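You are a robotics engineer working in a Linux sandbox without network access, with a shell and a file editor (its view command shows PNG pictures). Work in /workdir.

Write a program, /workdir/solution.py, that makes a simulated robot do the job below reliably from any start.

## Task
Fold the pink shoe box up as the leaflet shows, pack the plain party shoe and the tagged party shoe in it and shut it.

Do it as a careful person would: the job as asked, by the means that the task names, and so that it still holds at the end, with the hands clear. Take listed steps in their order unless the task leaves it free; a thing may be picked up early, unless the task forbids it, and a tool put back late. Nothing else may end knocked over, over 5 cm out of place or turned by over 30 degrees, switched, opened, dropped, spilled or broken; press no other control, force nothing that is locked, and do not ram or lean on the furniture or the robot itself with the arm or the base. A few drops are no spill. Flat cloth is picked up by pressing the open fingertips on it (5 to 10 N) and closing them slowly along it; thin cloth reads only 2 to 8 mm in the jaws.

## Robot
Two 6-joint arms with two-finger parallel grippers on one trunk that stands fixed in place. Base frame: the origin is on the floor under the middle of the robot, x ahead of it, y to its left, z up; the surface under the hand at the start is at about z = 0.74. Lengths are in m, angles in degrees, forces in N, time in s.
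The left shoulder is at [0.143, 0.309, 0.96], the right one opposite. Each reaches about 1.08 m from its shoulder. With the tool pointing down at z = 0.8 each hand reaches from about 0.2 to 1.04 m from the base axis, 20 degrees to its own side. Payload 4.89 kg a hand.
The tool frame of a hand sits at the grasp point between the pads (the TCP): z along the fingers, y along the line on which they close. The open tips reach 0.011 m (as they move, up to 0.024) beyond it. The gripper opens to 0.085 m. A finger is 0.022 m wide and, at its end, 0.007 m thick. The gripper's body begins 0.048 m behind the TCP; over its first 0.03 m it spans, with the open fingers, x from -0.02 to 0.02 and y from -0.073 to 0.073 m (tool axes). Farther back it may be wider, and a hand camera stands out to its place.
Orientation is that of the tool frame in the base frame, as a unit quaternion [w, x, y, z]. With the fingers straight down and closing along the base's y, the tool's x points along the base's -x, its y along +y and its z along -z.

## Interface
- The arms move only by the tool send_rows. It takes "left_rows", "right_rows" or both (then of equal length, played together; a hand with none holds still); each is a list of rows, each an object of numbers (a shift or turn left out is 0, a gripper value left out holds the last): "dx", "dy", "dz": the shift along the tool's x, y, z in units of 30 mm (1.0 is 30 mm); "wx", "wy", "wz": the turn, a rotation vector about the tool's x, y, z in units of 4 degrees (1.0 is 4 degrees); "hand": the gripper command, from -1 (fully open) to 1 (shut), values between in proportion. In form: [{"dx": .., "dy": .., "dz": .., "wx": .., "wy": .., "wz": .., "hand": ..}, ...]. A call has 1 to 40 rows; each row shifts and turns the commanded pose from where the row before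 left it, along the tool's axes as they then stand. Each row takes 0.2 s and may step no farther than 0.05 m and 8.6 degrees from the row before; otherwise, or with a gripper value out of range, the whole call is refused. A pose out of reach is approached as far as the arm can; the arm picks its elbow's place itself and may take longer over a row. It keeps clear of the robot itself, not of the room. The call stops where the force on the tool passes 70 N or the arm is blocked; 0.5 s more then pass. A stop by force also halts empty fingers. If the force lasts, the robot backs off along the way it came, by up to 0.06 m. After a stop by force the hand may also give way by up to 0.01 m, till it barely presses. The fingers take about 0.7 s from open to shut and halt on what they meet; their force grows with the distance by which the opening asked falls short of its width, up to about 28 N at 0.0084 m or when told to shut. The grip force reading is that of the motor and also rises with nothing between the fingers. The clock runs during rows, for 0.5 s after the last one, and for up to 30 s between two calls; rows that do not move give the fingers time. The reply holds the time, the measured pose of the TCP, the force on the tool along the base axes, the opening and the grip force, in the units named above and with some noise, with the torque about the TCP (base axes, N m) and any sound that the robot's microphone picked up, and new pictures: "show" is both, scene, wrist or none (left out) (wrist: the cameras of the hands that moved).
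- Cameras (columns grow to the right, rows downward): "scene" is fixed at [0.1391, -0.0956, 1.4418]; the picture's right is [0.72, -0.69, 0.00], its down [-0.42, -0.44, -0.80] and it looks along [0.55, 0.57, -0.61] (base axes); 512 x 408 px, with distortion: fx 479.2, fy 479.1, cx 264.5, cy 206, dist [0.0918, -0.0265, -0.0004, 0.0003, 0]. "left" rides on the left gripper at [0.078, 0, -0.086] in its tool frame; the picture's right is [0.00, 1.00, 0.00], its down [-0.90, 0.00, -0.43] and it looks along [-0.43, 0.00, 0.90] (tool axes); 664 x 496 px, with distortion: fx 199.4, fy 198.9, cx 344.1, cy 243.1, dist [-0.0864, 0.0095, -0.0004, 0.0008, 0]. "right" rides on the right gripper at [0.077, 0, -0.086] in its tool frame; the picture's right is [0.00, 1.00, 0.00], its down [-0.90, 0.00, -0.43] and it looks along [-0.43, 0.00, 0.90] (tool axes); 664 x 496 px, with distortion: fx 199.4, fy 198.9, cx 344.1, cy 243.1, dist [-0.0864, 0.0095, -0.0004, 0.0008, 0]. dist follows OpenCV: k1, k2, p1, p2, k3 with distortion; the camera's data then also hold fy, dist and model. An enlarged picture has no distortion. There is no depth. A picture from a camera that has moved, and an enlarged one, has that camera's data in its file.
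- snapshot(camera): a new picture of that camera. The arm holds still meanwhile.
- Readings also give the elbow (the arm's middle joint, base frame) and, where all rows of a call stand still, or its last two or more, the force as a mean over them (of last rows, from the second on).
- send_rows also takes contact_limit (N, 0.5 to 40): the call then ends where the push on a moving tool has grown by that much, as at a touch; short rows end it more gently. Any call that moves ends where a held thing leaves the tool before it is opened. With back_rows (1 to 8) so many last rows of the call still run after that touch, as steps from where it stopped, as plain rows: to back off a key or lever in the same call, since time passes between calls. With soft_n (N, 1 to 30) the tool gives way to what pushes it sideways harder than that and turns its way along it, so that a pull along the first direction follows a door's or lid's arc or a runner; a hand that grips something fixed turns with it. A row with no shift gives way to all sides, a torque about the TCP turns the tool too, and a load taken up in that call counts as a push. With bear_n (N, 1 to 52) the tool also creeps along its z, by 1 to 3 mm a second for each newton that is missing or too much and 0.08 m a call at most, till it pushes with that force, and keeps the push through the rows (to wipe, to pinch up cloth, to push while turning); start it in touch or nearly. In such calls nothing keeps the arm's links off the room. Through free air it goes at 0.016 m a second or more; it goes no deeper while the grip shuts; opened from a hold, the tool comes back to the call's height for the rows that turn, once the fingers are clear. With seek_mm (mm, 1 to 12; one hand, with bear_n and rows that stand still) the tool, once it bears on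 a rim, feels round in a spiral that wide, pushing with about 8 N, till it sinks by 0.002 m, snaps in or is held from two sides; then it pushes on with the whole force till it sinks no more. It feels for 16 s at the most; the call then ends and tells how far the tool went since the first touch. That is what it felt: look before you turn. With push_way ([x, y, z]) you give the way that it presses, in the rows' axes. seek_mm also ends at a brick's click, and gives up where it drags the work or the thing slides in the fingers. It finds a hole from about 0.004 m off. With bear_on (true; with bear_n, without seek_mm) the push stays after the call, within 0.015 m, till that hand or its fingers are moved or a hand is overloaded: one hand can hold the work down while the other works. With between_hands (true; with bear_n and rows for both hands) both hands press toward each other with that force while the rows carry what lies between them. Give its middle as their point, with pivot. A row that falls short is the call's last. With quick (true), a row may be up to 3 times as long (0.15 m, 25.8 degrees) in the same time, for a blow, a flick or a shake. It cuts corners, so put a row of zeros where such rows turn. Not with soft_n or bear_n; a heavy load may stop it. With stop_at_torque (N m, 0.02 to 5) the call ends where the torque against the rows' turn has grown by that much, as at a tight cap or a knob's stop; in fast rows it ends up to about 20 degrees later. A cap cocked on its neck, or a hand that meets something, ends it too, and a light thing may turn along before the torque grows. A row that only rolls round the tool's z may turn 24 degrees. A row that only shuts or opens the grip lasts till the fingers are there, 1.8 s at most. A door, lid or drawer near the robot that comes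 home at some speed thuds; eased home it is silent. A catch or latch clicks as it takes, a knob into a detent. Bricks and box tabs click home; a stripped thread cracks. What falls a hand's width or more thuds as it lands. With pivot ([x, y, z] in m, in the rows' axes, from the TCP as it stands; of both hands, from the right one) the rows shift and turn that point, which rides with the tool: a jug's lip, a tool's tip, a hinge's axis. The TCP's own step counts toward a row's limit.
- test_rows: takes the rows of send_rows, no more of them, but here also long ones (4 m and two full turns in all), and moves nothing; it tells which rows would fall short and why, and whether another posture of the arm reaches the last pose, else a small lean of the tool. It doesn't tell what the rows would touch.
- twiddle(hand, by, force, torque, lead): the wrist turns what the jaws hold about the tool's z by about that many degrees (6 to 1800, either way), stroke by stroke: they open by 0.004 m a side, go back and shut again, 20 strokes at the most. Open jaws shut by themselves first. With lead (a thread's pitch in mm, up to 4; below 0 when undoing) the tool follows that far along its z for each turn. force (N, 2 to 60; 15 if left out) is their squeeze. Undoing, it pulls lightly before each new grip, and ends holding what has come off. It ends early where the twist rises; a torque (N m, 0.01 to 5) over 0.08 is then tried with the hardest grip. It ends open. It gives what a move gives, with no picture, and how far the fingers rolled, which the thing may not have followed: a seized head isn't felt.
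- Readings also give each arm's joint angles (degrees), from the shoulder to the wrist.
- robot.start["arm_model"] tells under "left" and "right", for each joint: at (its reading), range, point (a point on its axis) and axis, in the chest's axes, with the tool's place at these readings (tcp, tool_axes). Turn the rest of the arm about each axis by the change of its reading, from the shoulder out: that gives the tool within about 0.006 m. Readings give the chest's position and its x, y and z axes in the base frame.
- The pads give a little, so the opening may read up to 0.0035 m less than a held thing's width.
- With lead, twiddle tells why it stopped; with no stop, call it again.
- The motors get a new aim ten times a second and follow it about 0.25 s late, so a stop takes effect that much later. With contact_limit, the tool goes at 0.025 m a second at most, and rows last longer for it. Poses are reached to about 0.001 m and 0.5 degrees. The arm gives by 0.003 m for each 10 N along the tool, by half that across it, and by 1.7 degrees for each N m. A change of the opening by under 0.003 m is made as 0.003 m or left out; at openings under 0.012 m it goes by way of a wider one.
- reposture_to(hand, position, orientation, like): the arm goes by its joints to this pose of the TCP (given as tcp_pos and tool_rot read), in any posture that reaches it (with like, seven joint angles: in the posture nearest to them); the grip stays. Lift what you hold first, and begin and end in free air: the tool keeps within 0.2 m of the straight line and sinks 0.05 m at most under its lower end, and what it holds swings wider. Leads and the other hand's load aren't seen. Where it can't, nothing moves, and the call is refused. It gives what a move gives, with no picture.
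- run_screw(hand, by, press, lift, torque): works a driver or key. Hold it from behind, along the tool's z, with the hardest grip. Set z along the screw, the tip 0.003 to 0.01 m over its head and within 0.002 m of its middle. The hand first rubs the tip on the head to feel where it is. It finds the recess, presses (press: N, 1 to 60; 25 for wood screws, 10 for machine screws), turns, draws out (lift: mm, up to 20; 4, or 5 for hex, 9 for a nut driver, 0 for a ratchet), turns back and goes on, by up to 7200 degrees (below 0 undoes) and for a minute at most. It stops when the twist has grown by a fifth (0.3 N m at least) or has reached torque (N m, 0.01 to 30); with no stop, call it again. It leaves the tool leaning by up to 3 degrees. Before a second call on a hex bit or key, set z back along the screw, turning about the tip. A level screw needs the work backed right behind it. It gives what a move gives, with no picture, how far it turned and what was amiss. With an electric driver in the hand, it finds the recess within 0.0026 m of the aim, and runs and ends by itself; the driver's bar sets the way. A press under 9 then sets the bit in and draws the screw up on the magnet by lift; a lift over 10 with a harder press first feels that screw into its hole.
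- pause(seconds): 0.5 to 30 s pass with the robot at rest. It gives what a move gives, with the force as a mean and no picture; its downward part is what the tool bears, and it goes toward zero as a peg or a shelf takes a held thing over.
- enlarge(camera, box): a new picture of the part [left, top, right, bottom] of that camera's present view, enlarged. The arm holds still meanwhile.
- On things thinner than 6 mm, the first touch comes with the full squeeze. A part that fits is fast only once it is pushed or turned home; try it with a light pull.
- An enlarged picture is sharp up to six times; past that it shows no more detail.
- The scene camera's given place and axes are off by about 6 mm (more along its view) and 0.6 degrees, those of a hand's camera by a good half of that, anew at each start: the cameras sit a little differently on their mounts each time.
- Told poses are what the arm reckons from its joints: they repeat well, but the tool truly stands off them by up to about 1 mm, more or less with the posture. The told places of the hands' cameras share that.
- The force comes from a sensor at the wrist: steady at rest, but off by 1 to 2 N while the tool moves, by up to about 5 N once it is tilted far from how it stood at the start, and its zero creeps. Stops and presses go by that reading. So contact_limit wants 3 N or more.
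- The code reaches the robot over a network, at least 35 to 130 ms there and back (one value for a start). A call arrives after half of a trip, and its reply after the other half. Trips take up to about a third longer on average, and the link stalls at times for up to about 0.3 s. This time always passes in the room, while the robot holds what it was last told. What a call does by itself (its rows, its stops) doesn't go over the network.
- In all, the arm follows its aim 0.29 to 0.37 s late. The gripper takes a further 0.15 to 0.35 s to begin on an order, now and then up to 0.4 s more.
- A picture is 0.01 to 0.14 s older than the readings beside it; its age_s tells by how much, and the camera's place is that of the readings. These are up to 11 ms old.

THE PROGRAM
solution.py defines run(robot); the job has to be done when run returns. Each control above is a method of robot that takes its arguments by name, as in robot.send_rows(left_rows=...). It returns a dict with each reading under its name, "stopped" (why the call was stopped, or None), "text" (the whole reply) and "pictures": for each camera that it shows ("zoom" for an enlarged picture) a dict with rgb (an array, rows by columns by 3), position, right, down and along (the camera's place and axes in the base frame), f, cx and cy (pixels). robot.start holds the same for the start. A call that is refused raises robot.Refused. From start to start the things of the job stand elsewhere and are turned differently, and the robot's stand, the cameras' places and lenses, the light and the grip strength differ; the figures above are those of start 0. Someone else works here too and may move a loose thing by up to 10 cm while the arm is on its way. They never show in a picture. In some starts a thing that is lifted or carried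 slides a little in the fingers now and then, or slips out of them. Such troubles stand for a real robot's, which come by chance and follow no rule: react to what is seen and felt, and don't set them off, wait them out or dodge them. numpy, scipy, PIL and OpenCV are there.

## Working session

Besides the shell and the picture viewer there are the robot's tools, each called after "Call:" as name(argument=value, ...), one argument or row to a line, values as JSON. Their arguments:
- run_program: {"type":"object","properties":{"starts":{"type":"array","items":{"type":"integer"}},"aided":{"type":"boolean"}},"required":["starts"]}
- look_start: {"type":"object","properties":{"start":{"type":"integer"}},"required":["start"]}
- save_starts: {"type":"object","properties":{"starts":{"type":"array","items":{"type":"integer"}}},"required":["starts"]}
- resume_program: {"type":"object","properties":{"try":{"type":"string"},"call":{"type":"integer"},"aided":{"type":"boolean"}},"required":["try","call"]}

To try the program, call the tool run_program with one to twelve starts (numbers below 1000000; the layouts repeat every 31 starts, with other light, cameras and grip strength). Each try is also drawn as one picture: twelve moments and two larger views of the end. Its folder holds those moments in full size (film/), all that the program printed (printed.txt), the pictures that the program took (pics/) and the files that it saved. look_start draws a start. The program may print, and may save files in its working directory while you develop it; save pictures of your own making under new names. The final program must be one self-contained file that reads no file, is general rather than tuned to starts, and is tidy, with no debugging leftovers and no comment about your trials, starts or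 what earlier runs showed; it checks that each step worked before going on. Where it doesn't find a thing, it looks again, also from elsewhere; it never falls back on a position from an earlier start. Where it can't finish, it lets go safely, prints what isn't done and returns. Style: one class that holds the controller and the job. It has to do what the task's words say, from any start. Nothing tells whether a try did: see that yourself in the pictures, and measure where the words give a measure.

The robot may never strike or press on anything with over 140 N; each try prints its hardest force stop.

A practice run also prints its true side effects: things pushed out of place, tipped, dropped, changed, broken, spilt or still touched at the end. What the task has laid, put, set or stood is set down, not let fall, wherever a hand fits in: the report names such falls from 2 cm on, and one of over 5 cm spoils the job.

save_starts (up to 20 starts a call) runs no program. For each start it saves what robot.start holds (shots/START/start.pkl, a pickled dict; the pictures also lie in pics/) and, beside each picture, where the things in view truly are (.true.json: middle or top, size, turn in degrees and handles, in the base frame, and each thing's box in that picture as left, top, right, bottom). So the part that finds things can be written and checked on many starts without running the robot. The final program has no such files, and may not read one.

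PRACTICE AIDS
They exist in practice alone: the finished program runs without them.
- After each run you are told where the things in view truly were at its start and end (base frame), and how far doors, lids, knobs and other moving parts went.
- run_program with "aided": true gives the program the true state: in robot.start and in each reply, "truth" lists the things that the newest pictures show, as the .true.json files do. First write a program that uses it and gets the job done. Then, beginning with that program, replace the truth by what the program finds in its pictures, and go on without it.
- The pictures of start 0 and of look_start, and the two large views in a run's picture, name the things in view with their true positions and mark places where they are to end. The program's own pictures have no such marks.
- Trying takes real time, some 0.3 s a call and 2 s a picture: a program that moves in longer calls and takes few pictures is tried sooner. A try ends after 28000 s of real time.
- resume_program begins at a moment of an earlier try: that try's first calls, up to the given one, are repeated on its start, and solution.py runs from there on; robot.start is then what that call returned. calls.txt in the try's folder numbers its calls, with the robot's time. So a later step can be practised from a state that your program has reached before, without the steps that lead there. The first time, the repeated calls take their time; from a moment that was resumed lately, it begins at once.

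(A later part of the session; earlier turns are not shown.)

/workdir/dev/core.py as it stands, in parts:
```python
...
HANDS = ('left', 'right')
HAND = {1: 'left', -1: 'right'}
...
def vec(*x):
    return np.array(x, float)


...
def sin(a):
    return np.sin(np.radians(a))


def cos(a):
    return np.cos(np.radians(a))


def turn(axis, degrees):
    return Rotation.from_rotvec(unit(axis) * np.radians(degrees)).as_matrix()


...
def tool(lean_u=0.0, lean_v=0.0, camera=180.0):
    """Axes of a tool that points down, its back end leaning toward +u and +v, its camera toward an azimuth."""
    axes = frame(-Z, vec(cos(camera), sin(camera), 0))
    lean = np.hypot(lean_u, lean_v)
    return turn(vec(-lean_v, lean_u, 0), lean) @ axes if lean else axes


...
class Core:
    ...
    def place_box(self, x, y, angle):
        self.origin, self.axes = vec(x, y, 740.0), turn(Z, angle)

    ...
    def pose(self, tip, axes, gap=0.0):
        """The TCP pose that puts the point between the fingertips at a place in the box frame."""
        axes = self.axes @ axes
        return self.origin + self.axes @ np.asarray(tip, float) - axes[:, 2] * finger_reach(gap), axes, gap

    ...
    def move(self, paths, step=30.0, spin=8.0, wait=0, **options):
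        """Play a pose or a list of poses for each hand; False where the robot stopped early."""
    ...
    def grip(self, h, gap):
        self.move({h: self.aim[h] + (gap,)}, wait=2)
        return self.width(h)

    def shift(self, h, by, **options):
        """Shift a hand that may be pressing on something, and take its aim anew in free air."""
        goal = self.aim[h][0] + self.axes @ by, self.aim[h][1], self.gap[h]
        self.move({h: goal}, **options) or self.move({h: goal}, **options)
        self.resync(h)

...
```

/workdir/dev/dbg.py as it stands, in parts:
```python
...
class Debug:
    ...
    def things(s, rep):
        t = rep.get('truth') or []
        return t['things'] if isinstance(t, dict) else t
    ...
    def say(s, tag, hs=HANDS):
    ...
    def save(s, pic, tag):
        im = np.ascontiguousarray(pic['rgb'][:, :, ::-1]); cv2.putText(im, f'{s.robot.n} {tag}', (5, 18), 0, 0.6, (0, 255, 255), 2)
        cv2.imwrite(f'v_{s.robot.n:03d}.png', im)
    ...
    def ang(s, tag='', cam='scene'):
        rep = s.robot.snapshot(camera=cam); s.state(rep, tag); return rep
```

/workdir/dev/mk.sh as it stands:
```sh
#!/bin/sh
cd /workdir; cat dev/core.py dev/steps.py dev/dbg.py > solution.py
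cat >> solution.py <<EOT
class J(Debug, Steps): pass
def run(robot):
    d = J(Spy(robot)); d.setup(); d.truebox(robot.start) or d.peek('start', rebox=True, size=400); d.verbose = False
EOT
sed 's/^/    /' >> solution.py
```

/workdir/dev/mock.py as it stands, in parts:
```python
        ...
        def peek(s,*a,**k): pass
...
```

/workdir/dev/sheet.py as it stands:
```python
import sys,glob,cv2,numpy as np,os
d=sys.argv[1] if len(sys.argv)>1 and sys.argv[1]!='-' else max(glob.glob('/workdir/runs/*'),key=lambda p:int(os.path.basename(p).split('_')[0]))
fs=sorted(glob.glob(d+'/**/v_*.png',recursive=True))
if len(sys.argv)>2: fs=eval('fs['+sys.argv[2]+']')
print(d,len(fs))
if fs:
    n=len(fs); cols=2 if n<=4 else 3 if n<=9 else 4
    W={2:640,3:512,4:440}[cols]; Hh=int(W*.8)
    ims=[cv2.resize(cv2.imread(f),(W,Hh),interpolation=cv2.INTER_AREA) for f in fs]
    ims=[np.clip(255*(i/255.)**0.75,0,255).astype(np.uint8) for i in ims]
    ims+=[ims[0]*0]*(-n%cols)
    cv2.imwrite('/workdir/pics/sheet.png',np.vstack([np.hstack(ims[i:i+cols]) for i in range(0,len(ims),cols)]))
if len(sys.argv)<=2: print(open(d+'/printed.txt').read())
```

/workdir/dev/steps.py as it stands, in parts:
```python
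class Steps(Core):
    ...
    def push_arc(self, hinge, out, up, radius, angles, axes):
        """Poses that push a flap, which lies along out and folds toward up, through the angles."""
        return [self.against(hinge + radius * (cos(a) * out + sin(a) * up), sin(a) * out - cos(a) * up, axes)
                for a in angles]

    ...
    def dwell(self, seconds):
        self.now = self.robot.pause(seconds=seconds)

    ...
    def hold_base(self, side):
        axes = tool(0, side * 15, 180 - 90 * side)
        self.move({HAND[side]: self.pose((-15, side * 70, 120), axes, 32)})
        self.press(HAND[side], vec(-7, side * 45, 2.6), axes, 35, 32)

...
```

Call:
resume_program(
  try="030_start10",
  call=119,
  aided=true,
)

```text
start 10: the program ran to its end; ended at 412 s after 46 calls; force stops 0; side effects: none; picture: runs/031_start10/film.png
truly, at the start (base frame, m): pink shoe box middle [0.659, -0.012, 0.741], turned -126.0 degrees; plain party shoe middle [0.974, 0.12, 0.76], turned -64.0 degrees; pink shoe box inside top [0.663, -0.014, 0.743], turned -126.0 degrees; tagged party shoe middle [0.6, -0.288, 0.76], turned -12.0 degrees; pink shoe box left front ear middle [0.657, 0.157, 0.741], turned to -0.0 degrees (shut 90.0, open 0.0); pink shoe box right back ear middle [0.661, -0.18, 0.741], turned to 0.0 degrees (shut 90.0, open 0.0); pink shoe box right lid wing middle [0.753, -0.227, 0.741], turned to 0.0 degrees (shut 90.0, open 0.0); pink shoe box left inner wall middle [0.781, 0.159, 0.741], turned to 0.0 degrees (shut 90.0, open 0.0); pink shoe box left wall top middle [0.761, 0.131, 0.741], turned to 0.0 degrees (shut 90.0, open 0.0); pink shoe box right inner wall middle [0.538, -0.182, 0.741], turned to 0.0 degrees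 (shut 90.0, open 0.0); pink shoe box right wall top middle [0.558, -0.154, 0.741], turned to 0.0 degrees (shut 90.0, open 0.0); pink shoe box left outer wall middle [0.741, 0.102, 0.741], turned to 0.0 degrees (shut 90.0, open 0.0); pink shoe box right outer wall middle [0.578, -0.126, 0.741], turned to 0.0 degrees (shut 90.0, open 0.0); pink shoe box front wall middle [0.578, 0.047, 0.741], turned to 0.0 degrees (shut 90.0, open 0.0); pink shoe box back wall middle [0.741, -0.07, 0.741], turned to -0.0 degrees (shut 90.0, open 0.0); pink shoe box lid middle [0.822, -0.128, 0.741], turned to -0.0 degrees (shut 90.0, open 0.0)
truly, at the end (base frame, m): pink shoe box middle [0.615, -0.115, 0.741], turned -119.0 degrees; plain party shoe middle [0.974, 0.12, 0.76], turned -64.0 degrees; pink shoe box inside top [0.618, -0.117, 0.743], turned -119.0 degrees; tagged party shoe middle [0.6, -0.288, 0.76], turned -12.0 degrees; pink shoe box left lid wing middle [0.736, -0.044, 0.874], turned to 0.8 degrees (shut 90.0, open 0.0); pink shoe box right lid wing middle [0.606, -0.233, 0.874], turned to 63.5 degrees (shut 90.0, open 0.0); pink shoe box left wall top middle [0.667, -0.023, 0.805], turned to 87.7 degrees (shut 90.0, open 0.0); pink shoe box left front ear middle [0.633, -0.004, 0.772], turned to 89.6 degrees (shut 90.0, open 0.0); pink shoe box left outer wall middle [0.668, -0.02, 0.773], turned to 89.6 degrees (shut 90.0, open 0.0); pink shoe box left inner wall middle [0.665, -0.026, 0.774], turned to 91.6 degrees (shut 90.0, open 0.0); pink shoe box left back ear middle [0.7, -0.042, 0.772], turned to 89.6 degrees (shut 90.0, open 0.0); pink shoe box tuck flap middle [0.679, -0.15, 0.967], turned to 1.0 degrees (shut 90.0, open 0.0); pink shoe box right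 wall top middle [0.563, -0.206, 0.805], turned to 82.3 degrees (shut 90.0, open 0.0); pink shoe box lid middle [0.677, -0.15, 0.872], turned to -0.5 degrees (shut 90.0, open 0.0); pink shoe box right outer wall middle [0.562, -0.209, 0.773], turned to 89.6 degrees (shut 90.0, open 0.0); pink shoe box right inner wall middle [0.565, -0.203, 0.774], turned to 97.0 degrees (shut 90.0, open 0.0)
truly, parts that move: pink shoe box left front ear turns from 90 (shut) to 0 (open) degrees: -0 at the start, -27.2 to 160.9 on the way, 89.6 at the end; pink shoe box right back ear turns from 90 (shut) to 0 (open) degrees: 0 at the start, 0 to 0 on the way, 0 at the end; pink shoe box right lid wing turns from 90 (shut) to 0 (open) degrees: 0 at the start, 0 to 73.2 on the way, 63.5 at the end; pink shoe box left inner wall turns from 90 (shut) to 0 (open) degrees: 0 at the start, 0 to 105.6 on the way, 91.6 at the end; pink shoe box left wall top turns from 90 (shut) to 0 (open) degrees: 0 at the start, -0.6 to 88.7 on the way, 87.7 at the end; pink shoe box right inner wall turns from 90 (shut) to 0 (open) degrees: 0 at the start, 0 to 120.9 on the way, 97 at the end; pink shoe box right wall top turns from 90 (shut) to 0 (open) degrees: 0 at the start, 0 to 85.9 on the way, 82.3 at the end; pink shoe box left outer wall turns from 90 (shut) to 0 (open) degrees: 0 at the start, 0 to 90.4 on the way, 89.6 at the end
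[1] |l [-0.5 44.4 57.1] F[ 0.2 1. -0.1] w44.8 STOP stopped in row 3 (left hand): the held thing left the tool; the commanded pose is now the measured one
   TRUTH slid  box [ 3.6 -0.2  1. ] a0.0 t0 BW=88 FW=88 L=-1 LIW=0 LLW=1 LWT=-0 RFE=90 RIW=97 RLW=72 ROW=90 RWT=83 TF=1
[13] pressed |r [ -6.2 -44.4 4.9] F[-3.3 -6. 37.3] w23.7
   TRUTH ear  box [4.5 0.2 1. ] a2.0 t0 BW=88 FW=88 LBE=93 LFE=-27 LIW=0 LLW=1 LOW=0 LWT=-0 RFE=90 RIW=97 ROW=90 RWT=83
   TRUTH ear  box [4.5 0.2 1. ] a2.0 t0 BW=88 FW=89 LBE=93 LFE=96 LIW=0 LLW=1 LOW=0 LWT=-0 RFE=90 RIW=97 ROW=90 RWT=82
[26] |l [ -7.7 258. -0.3] F[-0.4 -0.7 1.6] w0.0 STOP stopped in row 6 (left hand): the force on the tool changed by as much as was asked; the commanded pose now lies on the row's line, as far along as the tool got
lifted 9.52844883107944 centre 0.10663588037959926
   TRUTH rolled  box [ 5.  -0.7  1. ] a2.0 t0 BW=89 FW=89 LBE=90 LFE=90 LIW=80 LLW=1 LOW=89 LWT=86 RFE=90 RIW=97 ROW=90 RWT=82
[37] |l [ 33. 104.8 28.4] F[ 2.9 -0.8 0.4] w13.2 STOP stopped in row 6 (left hand): the held thing left the tool; the commanded pose is now the measured one
[39] clicked? |l [ 40.5 105.4 14.1] F[-1.8 1. 27.6] w10.8 err[-1.4 0.4 14.2] |r [ -2.7 -43.1 3.8] F[ 5.6 1.4 34. ] w33.2 err[ 3.1 1.4 -1.8] ## heard: click, click
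[43] |r [ -7.5 -45.1 56.7] F[ 0.2 -0.8 0.4] w30.4 STOP stopped in row 3 (right hand): the held thing left the tool; the commanded pose is now the measured one
   TRUTH done  box [16.3 -4.7  1. ] a0.0 t0 L=-0 LBE=90 LFE=90 LIW=92 LLW=1 LOW=90 LWT=88 RIW=97 RLW=64 ROW=90 RWT=82 TF=1
```

```bash
cd /workdir; python3 dev/sheet.py - :
```

```text
/workdir/runs/031_start10 2
```

View /workdir/pics/sheet.png

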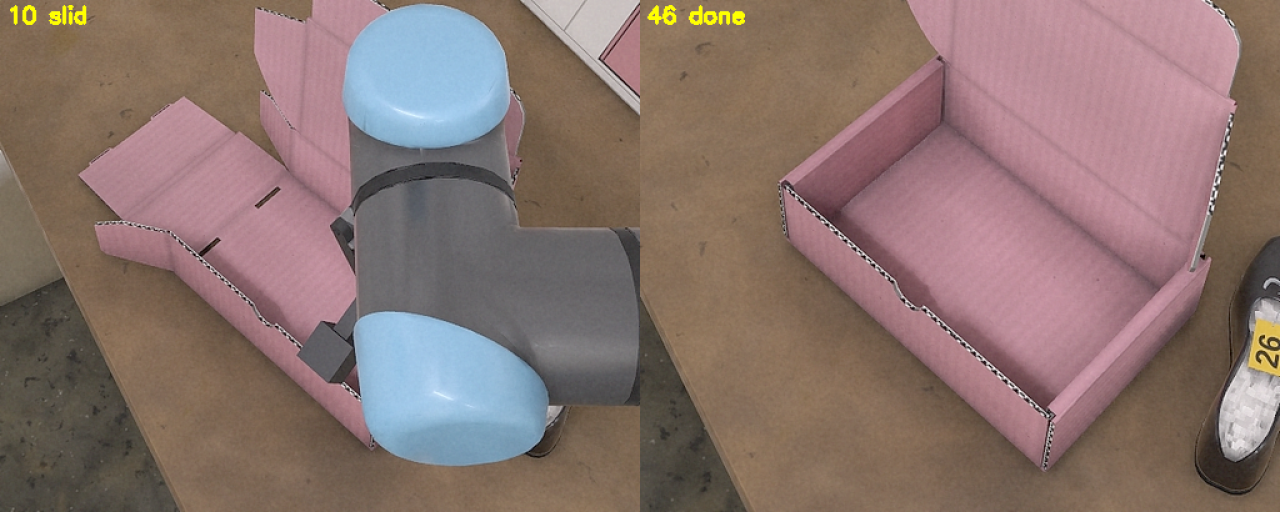

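```bash
cd /workdir; cat >> dev/steps.py <<'EOF'

    def lid_frame(self, angle):
        """The lid's hinge, the way along the lid and the way in from it, with the lid closed by the angle."""
        return vec(70.5, 0, 64.3), cos(angle) * Z - sin(angle) * U, -cos(angle) * U - sin(angle) * Z

    def wing_path(self, side, angles, lid=0.0, along=80, radius=40):
        hinge, up, inward = self.lid_frame(lid)
        return self.push_arc(hinge + along * up + 97 * side * V, side * V, inward, radius, angles, tool(-8, side * 24, 180 - 90 * side))

    def fold_wing(self, side):
        h = HAND[side]
        path = self.wing_path(side, range(-30, 111, 10))
        p, axes, _ = path[0]
        out = self.axes @ V * side
        self.move({h: [(p + 60 * out + 30 * Z - 90 * self.axes @ U, axes, 0), (p + 60 * out, axes, 0), path[0]]})
        self.move({h: path}, step=10)
        self.dwell(3); self.ang('wing bent')
        p = path[-1][0]
        self.move({h: (p + 70 * out, axes, 0)}, step=12)

    def fold_tuck(self):
        crease = vec(73, 0, 198.8)

        def at(angle, gap=0.0, reach=25, down=0.0):
            tilt = turn(V, -angle)
            return self.pose(crease + reach * tilt @ Z - down * Z, tilt @ tool(0, 0, 90), gap)
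        self.move({'left': [self.pose((0, 120, 290), tool(0, 0, 120), 60), at(0, 60, 90), at(0, 60)]})
        self.move({'left': at(0)}, wait=3)
        self.move({'left': [at(a, down=2) for a in range(0, 101, 10)]}, spin=5)
        self.dwell(6); self.say('tuck'); self.peek('tuck bent', at=(0, 0, 120), size=260)
        self.move({'left': [at(a, down=1) for a in range(100, 59, -10)]}, spin=5)
        self.move({'left': at(60, 40)}, wait=3)
        self.move({'left': at(60, 40, 90)})

    def enter_wings(self):
        def both(angles, lid=0.0, down=0.0):
            return {HAND[s]: [(p - down * Z, axes, gap) for p, axes, gap in self.wing_path(s, angles, lid, 92, 32)] for s in (1, -1)}
        start = both([30])
        self.move({HAND[s]: [(p + self.axes @ vec(-20, s * 60, 20), axes, 0)] for s in (1, -1) for p, axes, _ in start[HAND[s]]})
        self.move(both(range(30, 101, 10)), step=8, wait=1); self.say('wings in'); self.ang()
        for a0, a1 in ((0, 20), (20, 40), (40, 60)):
            arc = [both([100], a, 1.5) for a in range(a0, a1 + 1, 5)]
            self.move({h: [x[h][0] for x in arc] for h in HANDS}, step=5, wait=1); self.say('lid'); self.ang()
        self.peek('entered', at=(0, 0, 80), size=220)
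        self.move({HAND[s]: [(self.aim[HAND[s]][0] + self.axes @ vec(0, s * k, z), self.aim[HAND[s]][1], 0) for k, z in ((12, 0), (70, 40))] for s in (1, -1)}, step=8)
EOF
dev/mk.sh <<'EOF'
d.peek('start', rebox=True)
d.hold_base(-1); d.fold_wing(1); d.shift('right', vec(-15,0,120))
d.move({'right': d.pose((-20,-260,200),tool(0,-20,240))})
d.peek('wing', at=(0,0,100), size=240, rebox=True)
d.fold_tuck()
d.move({'left': d.pose((-40,220,220),tool(-10,20,100))})
d.peek('tuck', at=(0,0,100), size=240, rebox=True)
d.enter_wings()
d.dwell(3)
d.peek('rest', at=(0,0,80), size=220)
EOF
```

```text
(no output)
```

Call:
resume_program(
  try="031_start10",
  call=165,
  aided=true,
)

```text
start 10: the program ran to its end; ended at 487 s after 36 calls; force stops 0; side effects: none; picture: runs/032_start10/film.png
truly, at the start (base frame, m): pink shoe box middle [0.659, -0.012, 0.741], turned -126.0 degrees; plain party shoe middle [0.974, 0.12, 0.76], turned -64.0 degrees; pink shoe box inside top [0.663, -0.014, 0.743], turned -126.0 degrees; tagged party shoe middle [0.6, -0.288, 0.76], turned -12.0 degrees; pink shoe box left front ear middle [0.657, 0.157, 0.741], turned to -0.0 degrees (shut 90.0, open 0.0); pink shoe box right back ear middle [0.661, -0.18, 0.741], turned to 0.0 degrees (shut 90.0, open 0.0); pink shoe box right lid wing middle [0.753, -0.227, 0.741], turned to 0.0 degrees (shut 90.0, open 0.0); pink shoe box left inner wall middle [0.781, 0.159, 0.741], turned to 0.0 degrees (shut 90.0, open 0.0); pink shoe box left wall top middle [0.761, 0.131, 0.741], turned to 0.0 degrees (shut 90.0, open 0.0); pink shoe box right inner wall middle [0.538, -0.182, 0.741], turned to 0.0 degrees (shut 90.0, open 0.0); pink shoe box right wall top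 middle [0.558, -0.154, 0.741], turned to 0.0 degrees (shut 90.0, open 0.0); pink shoe box left outer wall middle [0.741, 0.102, 0.741], turned to 0.0 degrees (shut 90.0, open 0.0); pink shoe box right outer wall middle [0.578, -0.126, 0.741], turned to 0.0 degrees (shut 90.0, open 0.0); pink shoe box front wall middle [0.578, 0.047, 0.741], turned to 0.0 degrees (shut 90.0, open 0.0); pink shoe box back wall middle [0.741, -0.07, 0.741], turned to -0.0 degrees (shut 90.0, open 0.0); pink shoe box lid middle [0.822, -0.128, 0.741], turned to -0.0 degrees (shut 90.0, open 0.0)
truly, at the end (base frame, m): pink shoe box middle [0.665, -0.114, 0.741], turned -116.0 degrees; plain party shoe middle [0.974, 0.12, 0.76], turned -64.0 degrees; pink shoe box inside top [0.669, -0.116, 0.743], turned -116.0 degrees; tagged party shoe middle [0.599, -0.29, 0.76], turned -13.0 degrees; pink shoe box right lid wing middle [0.647, -0.218, 0.866], turned to 77.9 degrees (shut 90.0, open 0.0); pink shoe box right wall top middle [0.619, -0.208, 0.805], turned to 82.1 degrees (shut 90.0, open 0.0); pink shoe box right outer wall middle [0.617, -0.211, 0.773], turned to 89.6 degrees (shut 90.0, open 0.0); pink shoe box right front ear middle [0.585, -0.192, 0.772], turned to 89.6 degrees (shut 90.0, open 0.0); pink shoe box right inner wall middle [0.621, -0.205, 0.774], turned to 97.2 degrees (shut 90.0, open 0.0); pink shoe box left lid wing middle [0.74, -0.032, 0.867], turned to 65.7 degrees (shut 90.0, open 0.0); pink shoe box left wall top middle [0.712, -0.02, 0.804], turned to 92.6 degrees (shut 90.0, open 0.0); pink shoe box left front ear middle [0.677, -0.003, 0.772], turned to 89.6 degrees (shut 90.0, open 0.0); pink shoe box left outer wall middle [0.713, -0.017, 0.773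], turned to 89.6 degrees (shut 90.0, open 0.0); pink shoe box left inner wall middle [0.71, -0.023, 0.773], turned to 86.8 degrees (shut 90.0, open 0.0); pink shoe box lid middle [0.712, -0.137, 0.87], turned to 13.4 degrees (shut 90.0, open 0.0); pink shoe box tuck flap middle [0.691, -0.127, 0.962], turned to 1.2 degrees (shut 90.0, open 0.0)
truly, parts that move: pink shoe box left front ear turns from 90 (shut) to 0 (open) degrees: -0 at the start, -27.2 to 160.9 on the way, 89.6 at the end; pink shoe box right back ear turns from 90 (shut) to 0 (open) degrees: 0 at the start, 0 to 0 on the way, 0 at the end; pink shoe box right lid wing turns from 90 (shut) to 0 (open) degrees: 0 at the start, 0 to 109.6 on the way, 77.9 at the end; pink shoe box left inner wall turns from 90 (shut) to 0 (open) degrees: 0 at the start, 0 to 105.6 on the way, 86.8 at the end; pink shoe box left wall top turns from 90 (shut) to 0 (open) degrees: 0 at the start, -0.6 to 92.6 on the way, 92.6 at the end; pink shoe box right inner wall turns from 90 (shut) to 0 (open) degrees: 0 at the start, 0 to 97.2 on the way, 97.2 at the end; pink shoe box right wall top turns from 90 (shut) to 0 (open) degrees: 0 at the start, 0 to 84.6 on the way, 82.1 at the end; pink shoe box left outer wall turns from 90 (shut) to 0 (open) degrees: 0 at the start, 0 to 90.4 on the way, 89.6 at the end
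   TRUTH start  box [0. 0. 1.] a0.0 t0 L=-0 LBE=90 LFE=90 LIW=92 LLW=1 LOW=90 LWT=88 RIW=97 RLW=64 ROW=90 RWT=82 TF=1
[5] pressed |r [ -2.6 -44.1 3.1] F[ 5.7 -4.4 36.3] w34.4
   TRUTH wing bent  box [49.6 11.5  1. ] a4.0 t0 FW=90 L=16 LFE=90 LIW=87 LLW=116 LOW=90 LWT=93 RFE=90 RIW=97 ROW=90 RWT=82 TF=1
   TRUTH wing  box [49.6 11.5  1. ] a4.0 t0 BW=91 FW=90 L=12 LBE=90 LFE=90 LIW=87 LLW=66 LOW=90 LWT=93 RLW=78 RWT=82 TF=1
[17] tuck |l [ 28.3 28.7 260.6] F[-0.9 -2. 6.5] w0.0 err[-19.8 25.5 67.9] |r [ -88.9 -265.7 199.4] F[-0.8 0.2 -0.1] w0.0
   TRUTH tuck bent  box [0.9 0.4 9. ] a0.0 t6 BW=90 FW=90 L=21 LBE=90 LFE=90 LIW=87 LLW=66 LOW=90 LWT=93 RLW=78 RWT=82 TF=1
   TRUTH tuck  box [0.9 0.4 1. ] a0.0 t0 LFE=90 LLW=66 LWT=93 RFE=90 RIW=97 RLW=78 ROW=90 RWT=82 TF=1
[25] wings in |l [ 3.3 129.2 221.6] F[0.1 2.1 0.7] w0.0 err[-34.9 25.6 65.3] |r [ 37. -103.3 156. ] F[ 0.1 -1.4 -0.7] w0.0
   TRUTH   box [-2.1  6.8  1. ] a0.0 t0 BW=90 L=13 LIW=87 LLW=66 LOW=90 LWT=93 RFE=90 RIW=97 RLW=78 ROW=90 RWT=82 TF=1
[27] lid |l [-26.1 125.5 202.9] F[0.2 1.5 1. ] w0.0 err[-34.9 21.6 65.1] |r [ 7.5 -103.5 137.3] F[ 1. -0.7 -0.1] w0.0
   TRUTH   box [-5.9 12.7  1. ] a-1.0 t0 BW=90 L=13 LFE=90 LLW=66 LOW=90 LWT=93 RFE=90 RIW=97 RLW=79 ROW=90 RWT=82 TF=1
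[29] lid |l [-47.6 122.7 176.6] F[0.2 1.4 0.6] w0.0 err[-34.6 18.6 64.9] |r [ -14.6 -103.5 111.4] F[-0.2 -0.9 0.3] w0.0
   TRUTH   box [-6.3 13.6  1. ] a-1.0 t0 L=13 LFE=90 LIW=87 LLW=66 LOW=90 LWT=93 RFE=90 RIW=97 RLW=78 ROW=90 RWT=82 TF=1
[31] lid |l [-58.7 121.3 144.8] F[0.3 1.5 1.1] w0.0 err[-34. 17.3 65.1] |r [ -25.9 -103.5 79. ] F[ 0. -1. -0.3] w0.0
   TRUTH   box [-6.3 13.6  1. ] a-1.0 t0 FW=90 L=13 LFE=90 LIW=87 LLW=66 LOW=90 LWT=93 RFE=90 RIW=97 RLW=78 ROW=90 RWT=82
   TRUTH entered  box [-6.3 13.6  1. ] a-1.0 t0 FW=90 L=13 LFE=90 LIW=87 LLW=66 LOW=90 LWT=93 RFE=90 RIW=97 RLW=78 ROW=90 RWT=82
   TRUTH rest  box [-6.3 13.6  1. ] a-1.0 t0 L=13 LFE=90 LIW=87 LLW=66 LOW=90 LWT=93 RFE=90 RIW=97 RLW=78 ROW=90 RWT=82 TF=1
```

```bash
cd /workdir; python3 dev/sheet.py - :
```

```text
/workdir/runs/032_start10 6
```

View /workdir/pics/sheet.png

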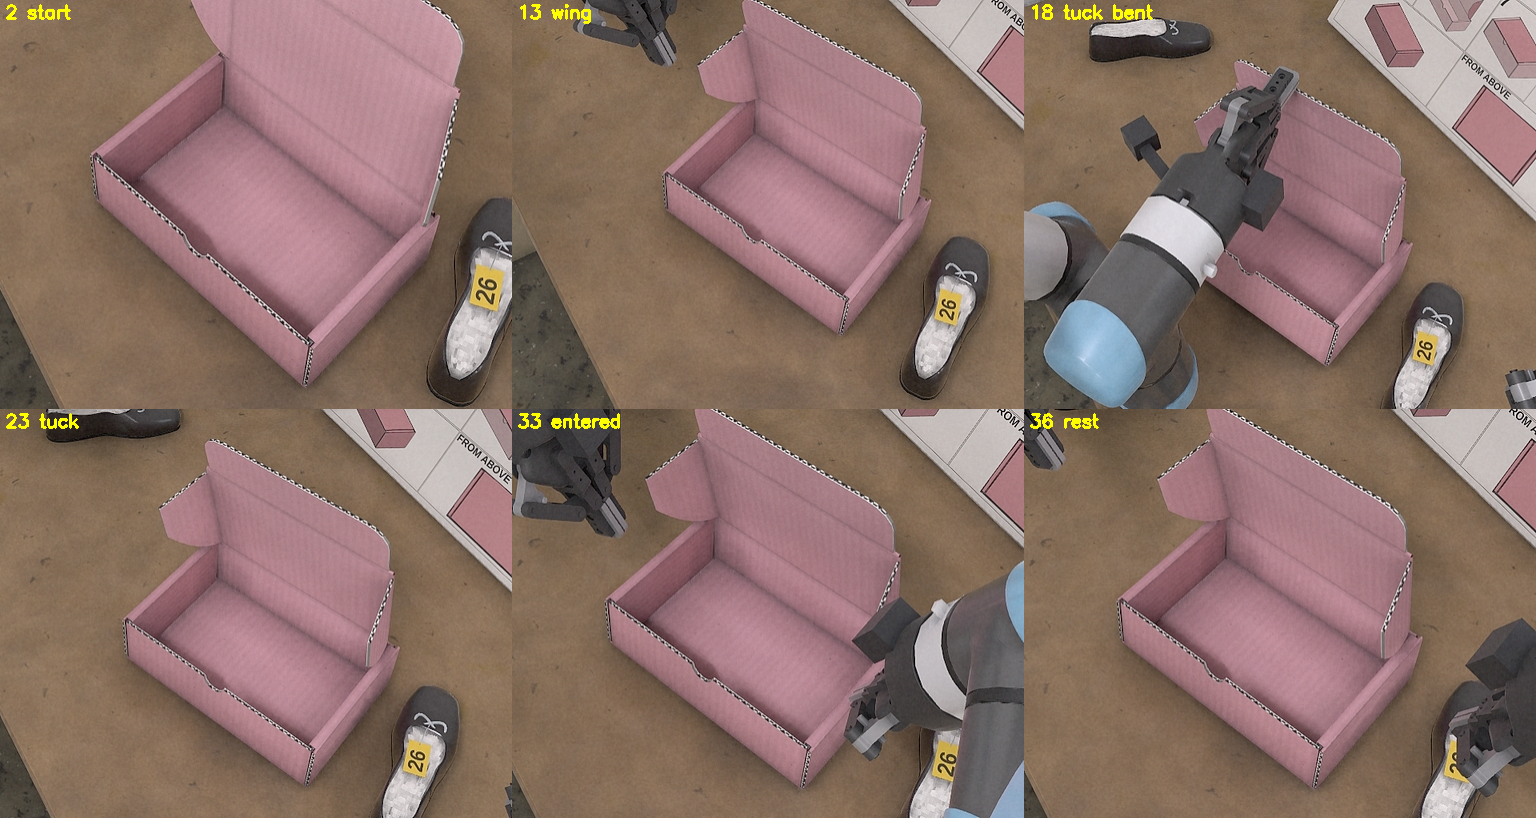

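```bash
cd /workdir; dev/mk.sh <<'EOF'
rep=d.ang()
sh=[t for t in d.things(rep) if t['name']=='tagged party shoe'][0]; print(sh)
d.place_box(sh['centre'][0]*1000, sh['centre'][1]*1000, sh['yaw'])
h='right'
def shot(tag):
    rep=d.robot.enlarge(camera=h, box=[150,80,520,400]); d.save(rep['pictures']['zoom'],tag)
d.move({h: d.pose((-50,-80,220),tool(0,0,180),85)})
d.move({h: d.pose((55,0,110),tool(-22,0,180),85)}); shot('top')
d.move({h: d.pose((0,-100,130),tool(0,-20,270),85)})
d.move({h: d.pose((0,-75,75),tool(0,-20,270),85)}); shot('side')
d.move({h: d.pose((-60,0,110),tool(-10,0,180),85)}); shot('back')
d.move({h: [d.pose((-10,0,80),tool(0,0,180),85),d.pose((-10,0,14),tool(0,0,180),80)]})
d.move({h: d.pose((-10,0,14),tool(0,0,180),60)},wait=3); d.dwell(1); d.say('open',[h])
d.grip(h,0); d.dwell(1); d.say('shut',[h]); print(d.now['text'])
d.shift(h,30*Z); d.dwell(2); d.say('lifted',[h]); print(d.now[h+'_ft_torque']); shot('held')
d.peek('held',size=130)
d.move({h: d.pose((500,-100,300),tool(0,0,180),0)}); print(d.now['text']); d.say('far',[h])
EOF
```

```text
(no output)
```

Call:
resume_program(
  try="031_start10",
  call=165,
  aided=true,
)

```text
start 10: the program ran to its end; ended at 440 s after 20 calls; force stops 0; side effects: party shoe right is still touched; picture: runs/033_start10/film.png
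truly, at the start (base frame, m): pink shoe box middle [0.659, -0.012, 0.741], turned -126.0 degrees; plain party shoe middle [0.974, 0.12, 0.76], turned -64.0 degrees; pink shoe box inside top [0.663, -0.014, 0.743], turned -126.0 degrees; tagged party shoe middle [0.6, -0.288, 0.76], turned -12.0 degrees; pink shoe box left front ear middle [0.657, 0.157, 0.741], turned to -0.0 degrees (shut 90.0, open 0.0); pink shoe box right back ear middle [0.661, -0.18, 0.741], turned to 0.0 degrees (shut 90.0, open 0.0); pink shoe box right lid wing middle [0.753, -0.227, 0.741], turned to 0.0 degrees (shut 90.0, open 0.0); pink shoe box left inner wall middle [0.781, 0.159, 0.741], turned to 0.0 degrees (shut 90.0, open 0.0); pink shoe box left wall top middle [0.761, 0.131, 0.741], turned to 0.0 degrees (shut 90.0, open 0.0); pink shoe box right inner wall middle [0.538, -0.182, 0.741], turned to 0.0 degrees (shut 90.0, open 0.0); pink shoe box right wall top middle [0.558, -0.154, 0.741], turned to 0.0 degrees (shut 90.0, open 0.0); pink shoe box left outer wall middle [0.741, 0.102, 0.741], turned to 0.0 degrees (shut 90.0, open 0.0); pink shoe box right outer wall middle [0.578, -0.126, 0.741], turned to 0.0 degrees (shut 90.0, open 0.0); pink shoe box front wall middle [0.578, 0.047, 0.741], turned to 0.0 degrees (shut 90.0, open 0.0); pink shoe box back wall middle [0.741, -0.07, 0.741], turned to -0.0 degrees (shut 90.0, open 0.0); pink shoe box lid middle [0.822, -0.128, 0.741], turned to -0.0 degrees (shut 90.0, open 0.0)
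truly, at the end (base frame, m): pink shoe box middle [0.67, -0.144, 0.741], turned -86.0 degrees; plain party shoe middle [0.974, 0.12, 0.76], turned -64.0 degrees; pink shoe box inside top [0.674, -0.144, 0.743], turned -86.0 degrees; tagged party shoe middle [0.95, -0.436, 0.98], turned -13.0 degrees; pink shoe box left lid wing middle [0.732, -0.019, 0.874], turned to 0.8 degrees (shut 90.0, open 0.0); leaflet middle [1.03, -0.342, 0.886], turned -135.0 degrees; pink shoe box left wall top middle [0.662, -0.039, 0.805], turned to 87.7 degrees (shut 90.0, open 0.0); pink shoe box left outer wall middle [0.662, -0.036, 0.773], turned to 89.6 degrees (shut 90.0, open 0.0); pink shoe box left inner wall middle [0.663, -0.043, 0.774], turned to 91.6 degrees (shut 90.0, open 0.0); pink shoe box tuck flap middle [0.742, -0.139, 0.967], turned to 1.0 degrees (shut 90.0, open 0.0); pink shoe box lid middle [0.741, -0.139, 0.872], turned to -0.6 degrees (shut 90.0, open 0.0); pink shoe box right lid wing middle [0.727, -0.247, 0.874], turned to 64.5 degrees (shut 90.0, open 0.0); pink shoe box back wall middle [0.739, -0.139, 0.773], turned to 89.4 degrees (shut 90.0, open 0.0); pink shoe box front wall middle [0.6, -0.149, 0.773], turned to 89.3 degrees (shut 90.0, open 0.0); pink shoe box right wall top middle [0.677, -0.249, 0.805], turned to 82.2 degrees (shut 90.0, open 0.0); pink shoe box right outer wall middle [0.677, -0.252, 0.773], turned to 89.6 degrees (shut 90.0, open 0.0)
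truly, parts that move: pink shoe box left front ear turns from 90 (shut) to 0 (open) degrees: -0 at the start, -0 to 89.6 on the way, 89.6 at the end; pink shoe box right back ear turns from 90 (shut) to 0 (open) degrees: 0 at the start, 0 to 0 on the way, 0 at the end; pink shoe box right lid wing turns from 90 (shut) to 0 (open) degrees: 0 at the start, 0 to 67.2 on the way, 64.5 at the end; pink shoe box left inner wall turns from 90 (shut) to 0 (open) degrees: 0 at the start, 0 to 91.6 on the way, 91.6 at the end; pink shoe box left wall top turns from 90 (shut) to 0 (open) degrees: 0 at the start, 0 to 87.7 on the way, 87.7 at the end; pink shoe box right inner wall turns from 90 (shut) to 0 (open) degrees: 0 at the start, 0 to 97.1 on the way, 97.1 at the end; pink shoe box right wall top turns from 90 (shut) to 0 (open) degrees: 0 at the start, 0 to 82.3 on the way, 82.2 at the end; pink shoe box left outer wall turns from 90 (shut) to 0 (open) degrees: 0 at the start, 0 to 89.6 on the way, 89.6 at the end
 1.] a0.0 t0 L=-0 LBE=90 LFE=90 LIW=92 LLW=1 LOW=90 LWT=88 RIW=97 RLW=64 ROW=90 RWT=82 TF=1
{'name': 'tagged party shoe', 'centre': [0.6, -0.288, 0.76], 'size': [0.167, 0.06, 0.04], 'yaw': -12.0, 'tilt': 0, 'foot_top_z': [0.74, 0.78]}
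[12] open |r [-10.3 1.1 14. ] F[ 0.1 -0.4 -0.5] w60.3
[14] shut |r [-10.3 1.1 11.5] F[-0.3 -0.1 -0.3] w46.1
clock: 432.5
left_tcp_pos: [0.6561, 0.1185, 0.9649]
left_tool_rot: [0.001, 0.251, 0.968, 0.0]
left_force: [0.0, -0.2, 0.3]
left_mean force: [-0.12, 0.0, 0.37]
left_ft_torque: [0.03, 0.0, 0.01]
left_gripper_width: 0.0
left_gripper_force: 31.6
left_joint angles: [15.2, 25.9, 0.0, 84.3, 110.3, 90.0, -13.8]
left_elbow: [0.2381, 0.364, 1.342]
right_tcp_pos: [0.5901, -0.2848, 0.773]
right_tool_rot: [0.001, 0.102, 0.995, 0.001]
right_force: [-0.3, 0.0, -0.3]
right_mean force: [-0.38, -0.4, -0.38]
right_ft_torque: [0.0, -0.1, -0.01]
right_gripper_width: 0.0461
right_gripper_force: 44.0
right_joint angles: [0.1, 28.4, 0.0, 116.1, 144.6, 89.9, 11.8]
right_elbow: [0.2622, -0.4132, 1.3341]
chest position: [-0.0001, 0.0001, 0.96]
chest axes: [[1.0, 0.0, 0.0], [0.0, 1.0, 0.0], [0.0, 0.0, 1.0]]
[16] lifted |r [-10.3 1.1 40.9] F[-1.1 0.3 -1.2] w46.1
[-0.08, -0.13, -0.03]
   TRUTH held  box [ -4.1 178.    1. ] a-6.0 t0 BW=89 FW=89 L=-0 LFE=90 LLW=1 LOW=90 LWT=88 RFE=90 RIW=97 RLW=66 ROW=90 RWT=82
clock: 440.3
left_tcp_pos: [0.6562, 0.1184, 0.9648]
left_tool_rot: [0.001, 0.251, 0.968, 0.0]
left_force: [0.1, 0.2, 0.4]
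left_ft_torque: [-0.04, 0.01, 0.0]
left_gripper_width: 0.0
left_gripper_force: 31.7
left_joint angles: [15.2, 25.9, 0.0, 84.3, 110.3, 90.0, -13.8]
left_elbow: [0.2381, 0.364, 1.342]
right_tcp_pos: [0.9401, -0.4362, 0.9941]
right_tool_rot: [0.003, 0.105, 0.995, 0.0]
right_force: [-1.3, 0.8, 1.4]
right_ft_torque: [-0.03, -0.17, 0.02]
right_gripper_width: 0.0448
right_gripper_force: 39.5
right_joint angles: [-9.8, 68.1, 0.0, 4.5, 73.0, 90.0, 2.2]
right_elbow: [0.4501, -0.4801, 1.1177]
right hand out of reach, approached as far as the arm can: row 15 (row 15: joint 3 at its end (1 is at the shoulder); short by 0.011 m and 0.0 degrees)
right joints allow a turn about the tool's z of: [170.0, -170.0]
chest position: [0.0, -0.0, 0.96]
chest axes: [[1.0, 0.0, -0.0001], [0.0, 1.0, 0.0], [0.0001, 0.0, 1.0]]
[20] far |r [363.6 -74.2 232.4] F[-1.4 0.5 1.4] w44.8 err[-136.5 25.7 -69.8] ## right hand out of reach, approached as far as the arm can: row 15 (row 15: joint 3 at its end (1 is at the shoulder); short by 0.011 m and 0.0 degrees
```

```bash
cd /workdir; python3 dev/sheet.py - :; head -n 8 runs/033_start10/printed.txt | cut -c1-400
```

```text
/workdir/runs/033_start10 5
   TRUTH   box [0. 0. 1.] a0.0 t0 L=-0 LBE=90 LFE=90 LIW=92 LLW=1 LOW=90 LWT=88 RIW=97 RLW=64 ROW=90 RWT=82 TF=1
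{'name': 'tagged party shoe', 'centre': [0.6, -0.288, 0.76], 'size': [0.167, 0.06, 0.04], 'yaw': -12.0, 'tilt': 0, 'foot_top_z': [0.74, 0.78]}
[12] open |r [-10.3 1.1 14. ] F[ 0.1 -0.4 -0.5] w60.3
[14] shut |r [-10.3 1.1 11.5] F[-0.3 -0.1 -0.3] w46.1
clock: 432.5
left_tcp_pos: [0.6561, 0.1185, 0.9649]
left_tool_rot: [0.001, 0.251, 0.968, 0.0]
left_force: [0.0, -0.2, 0.3]
```

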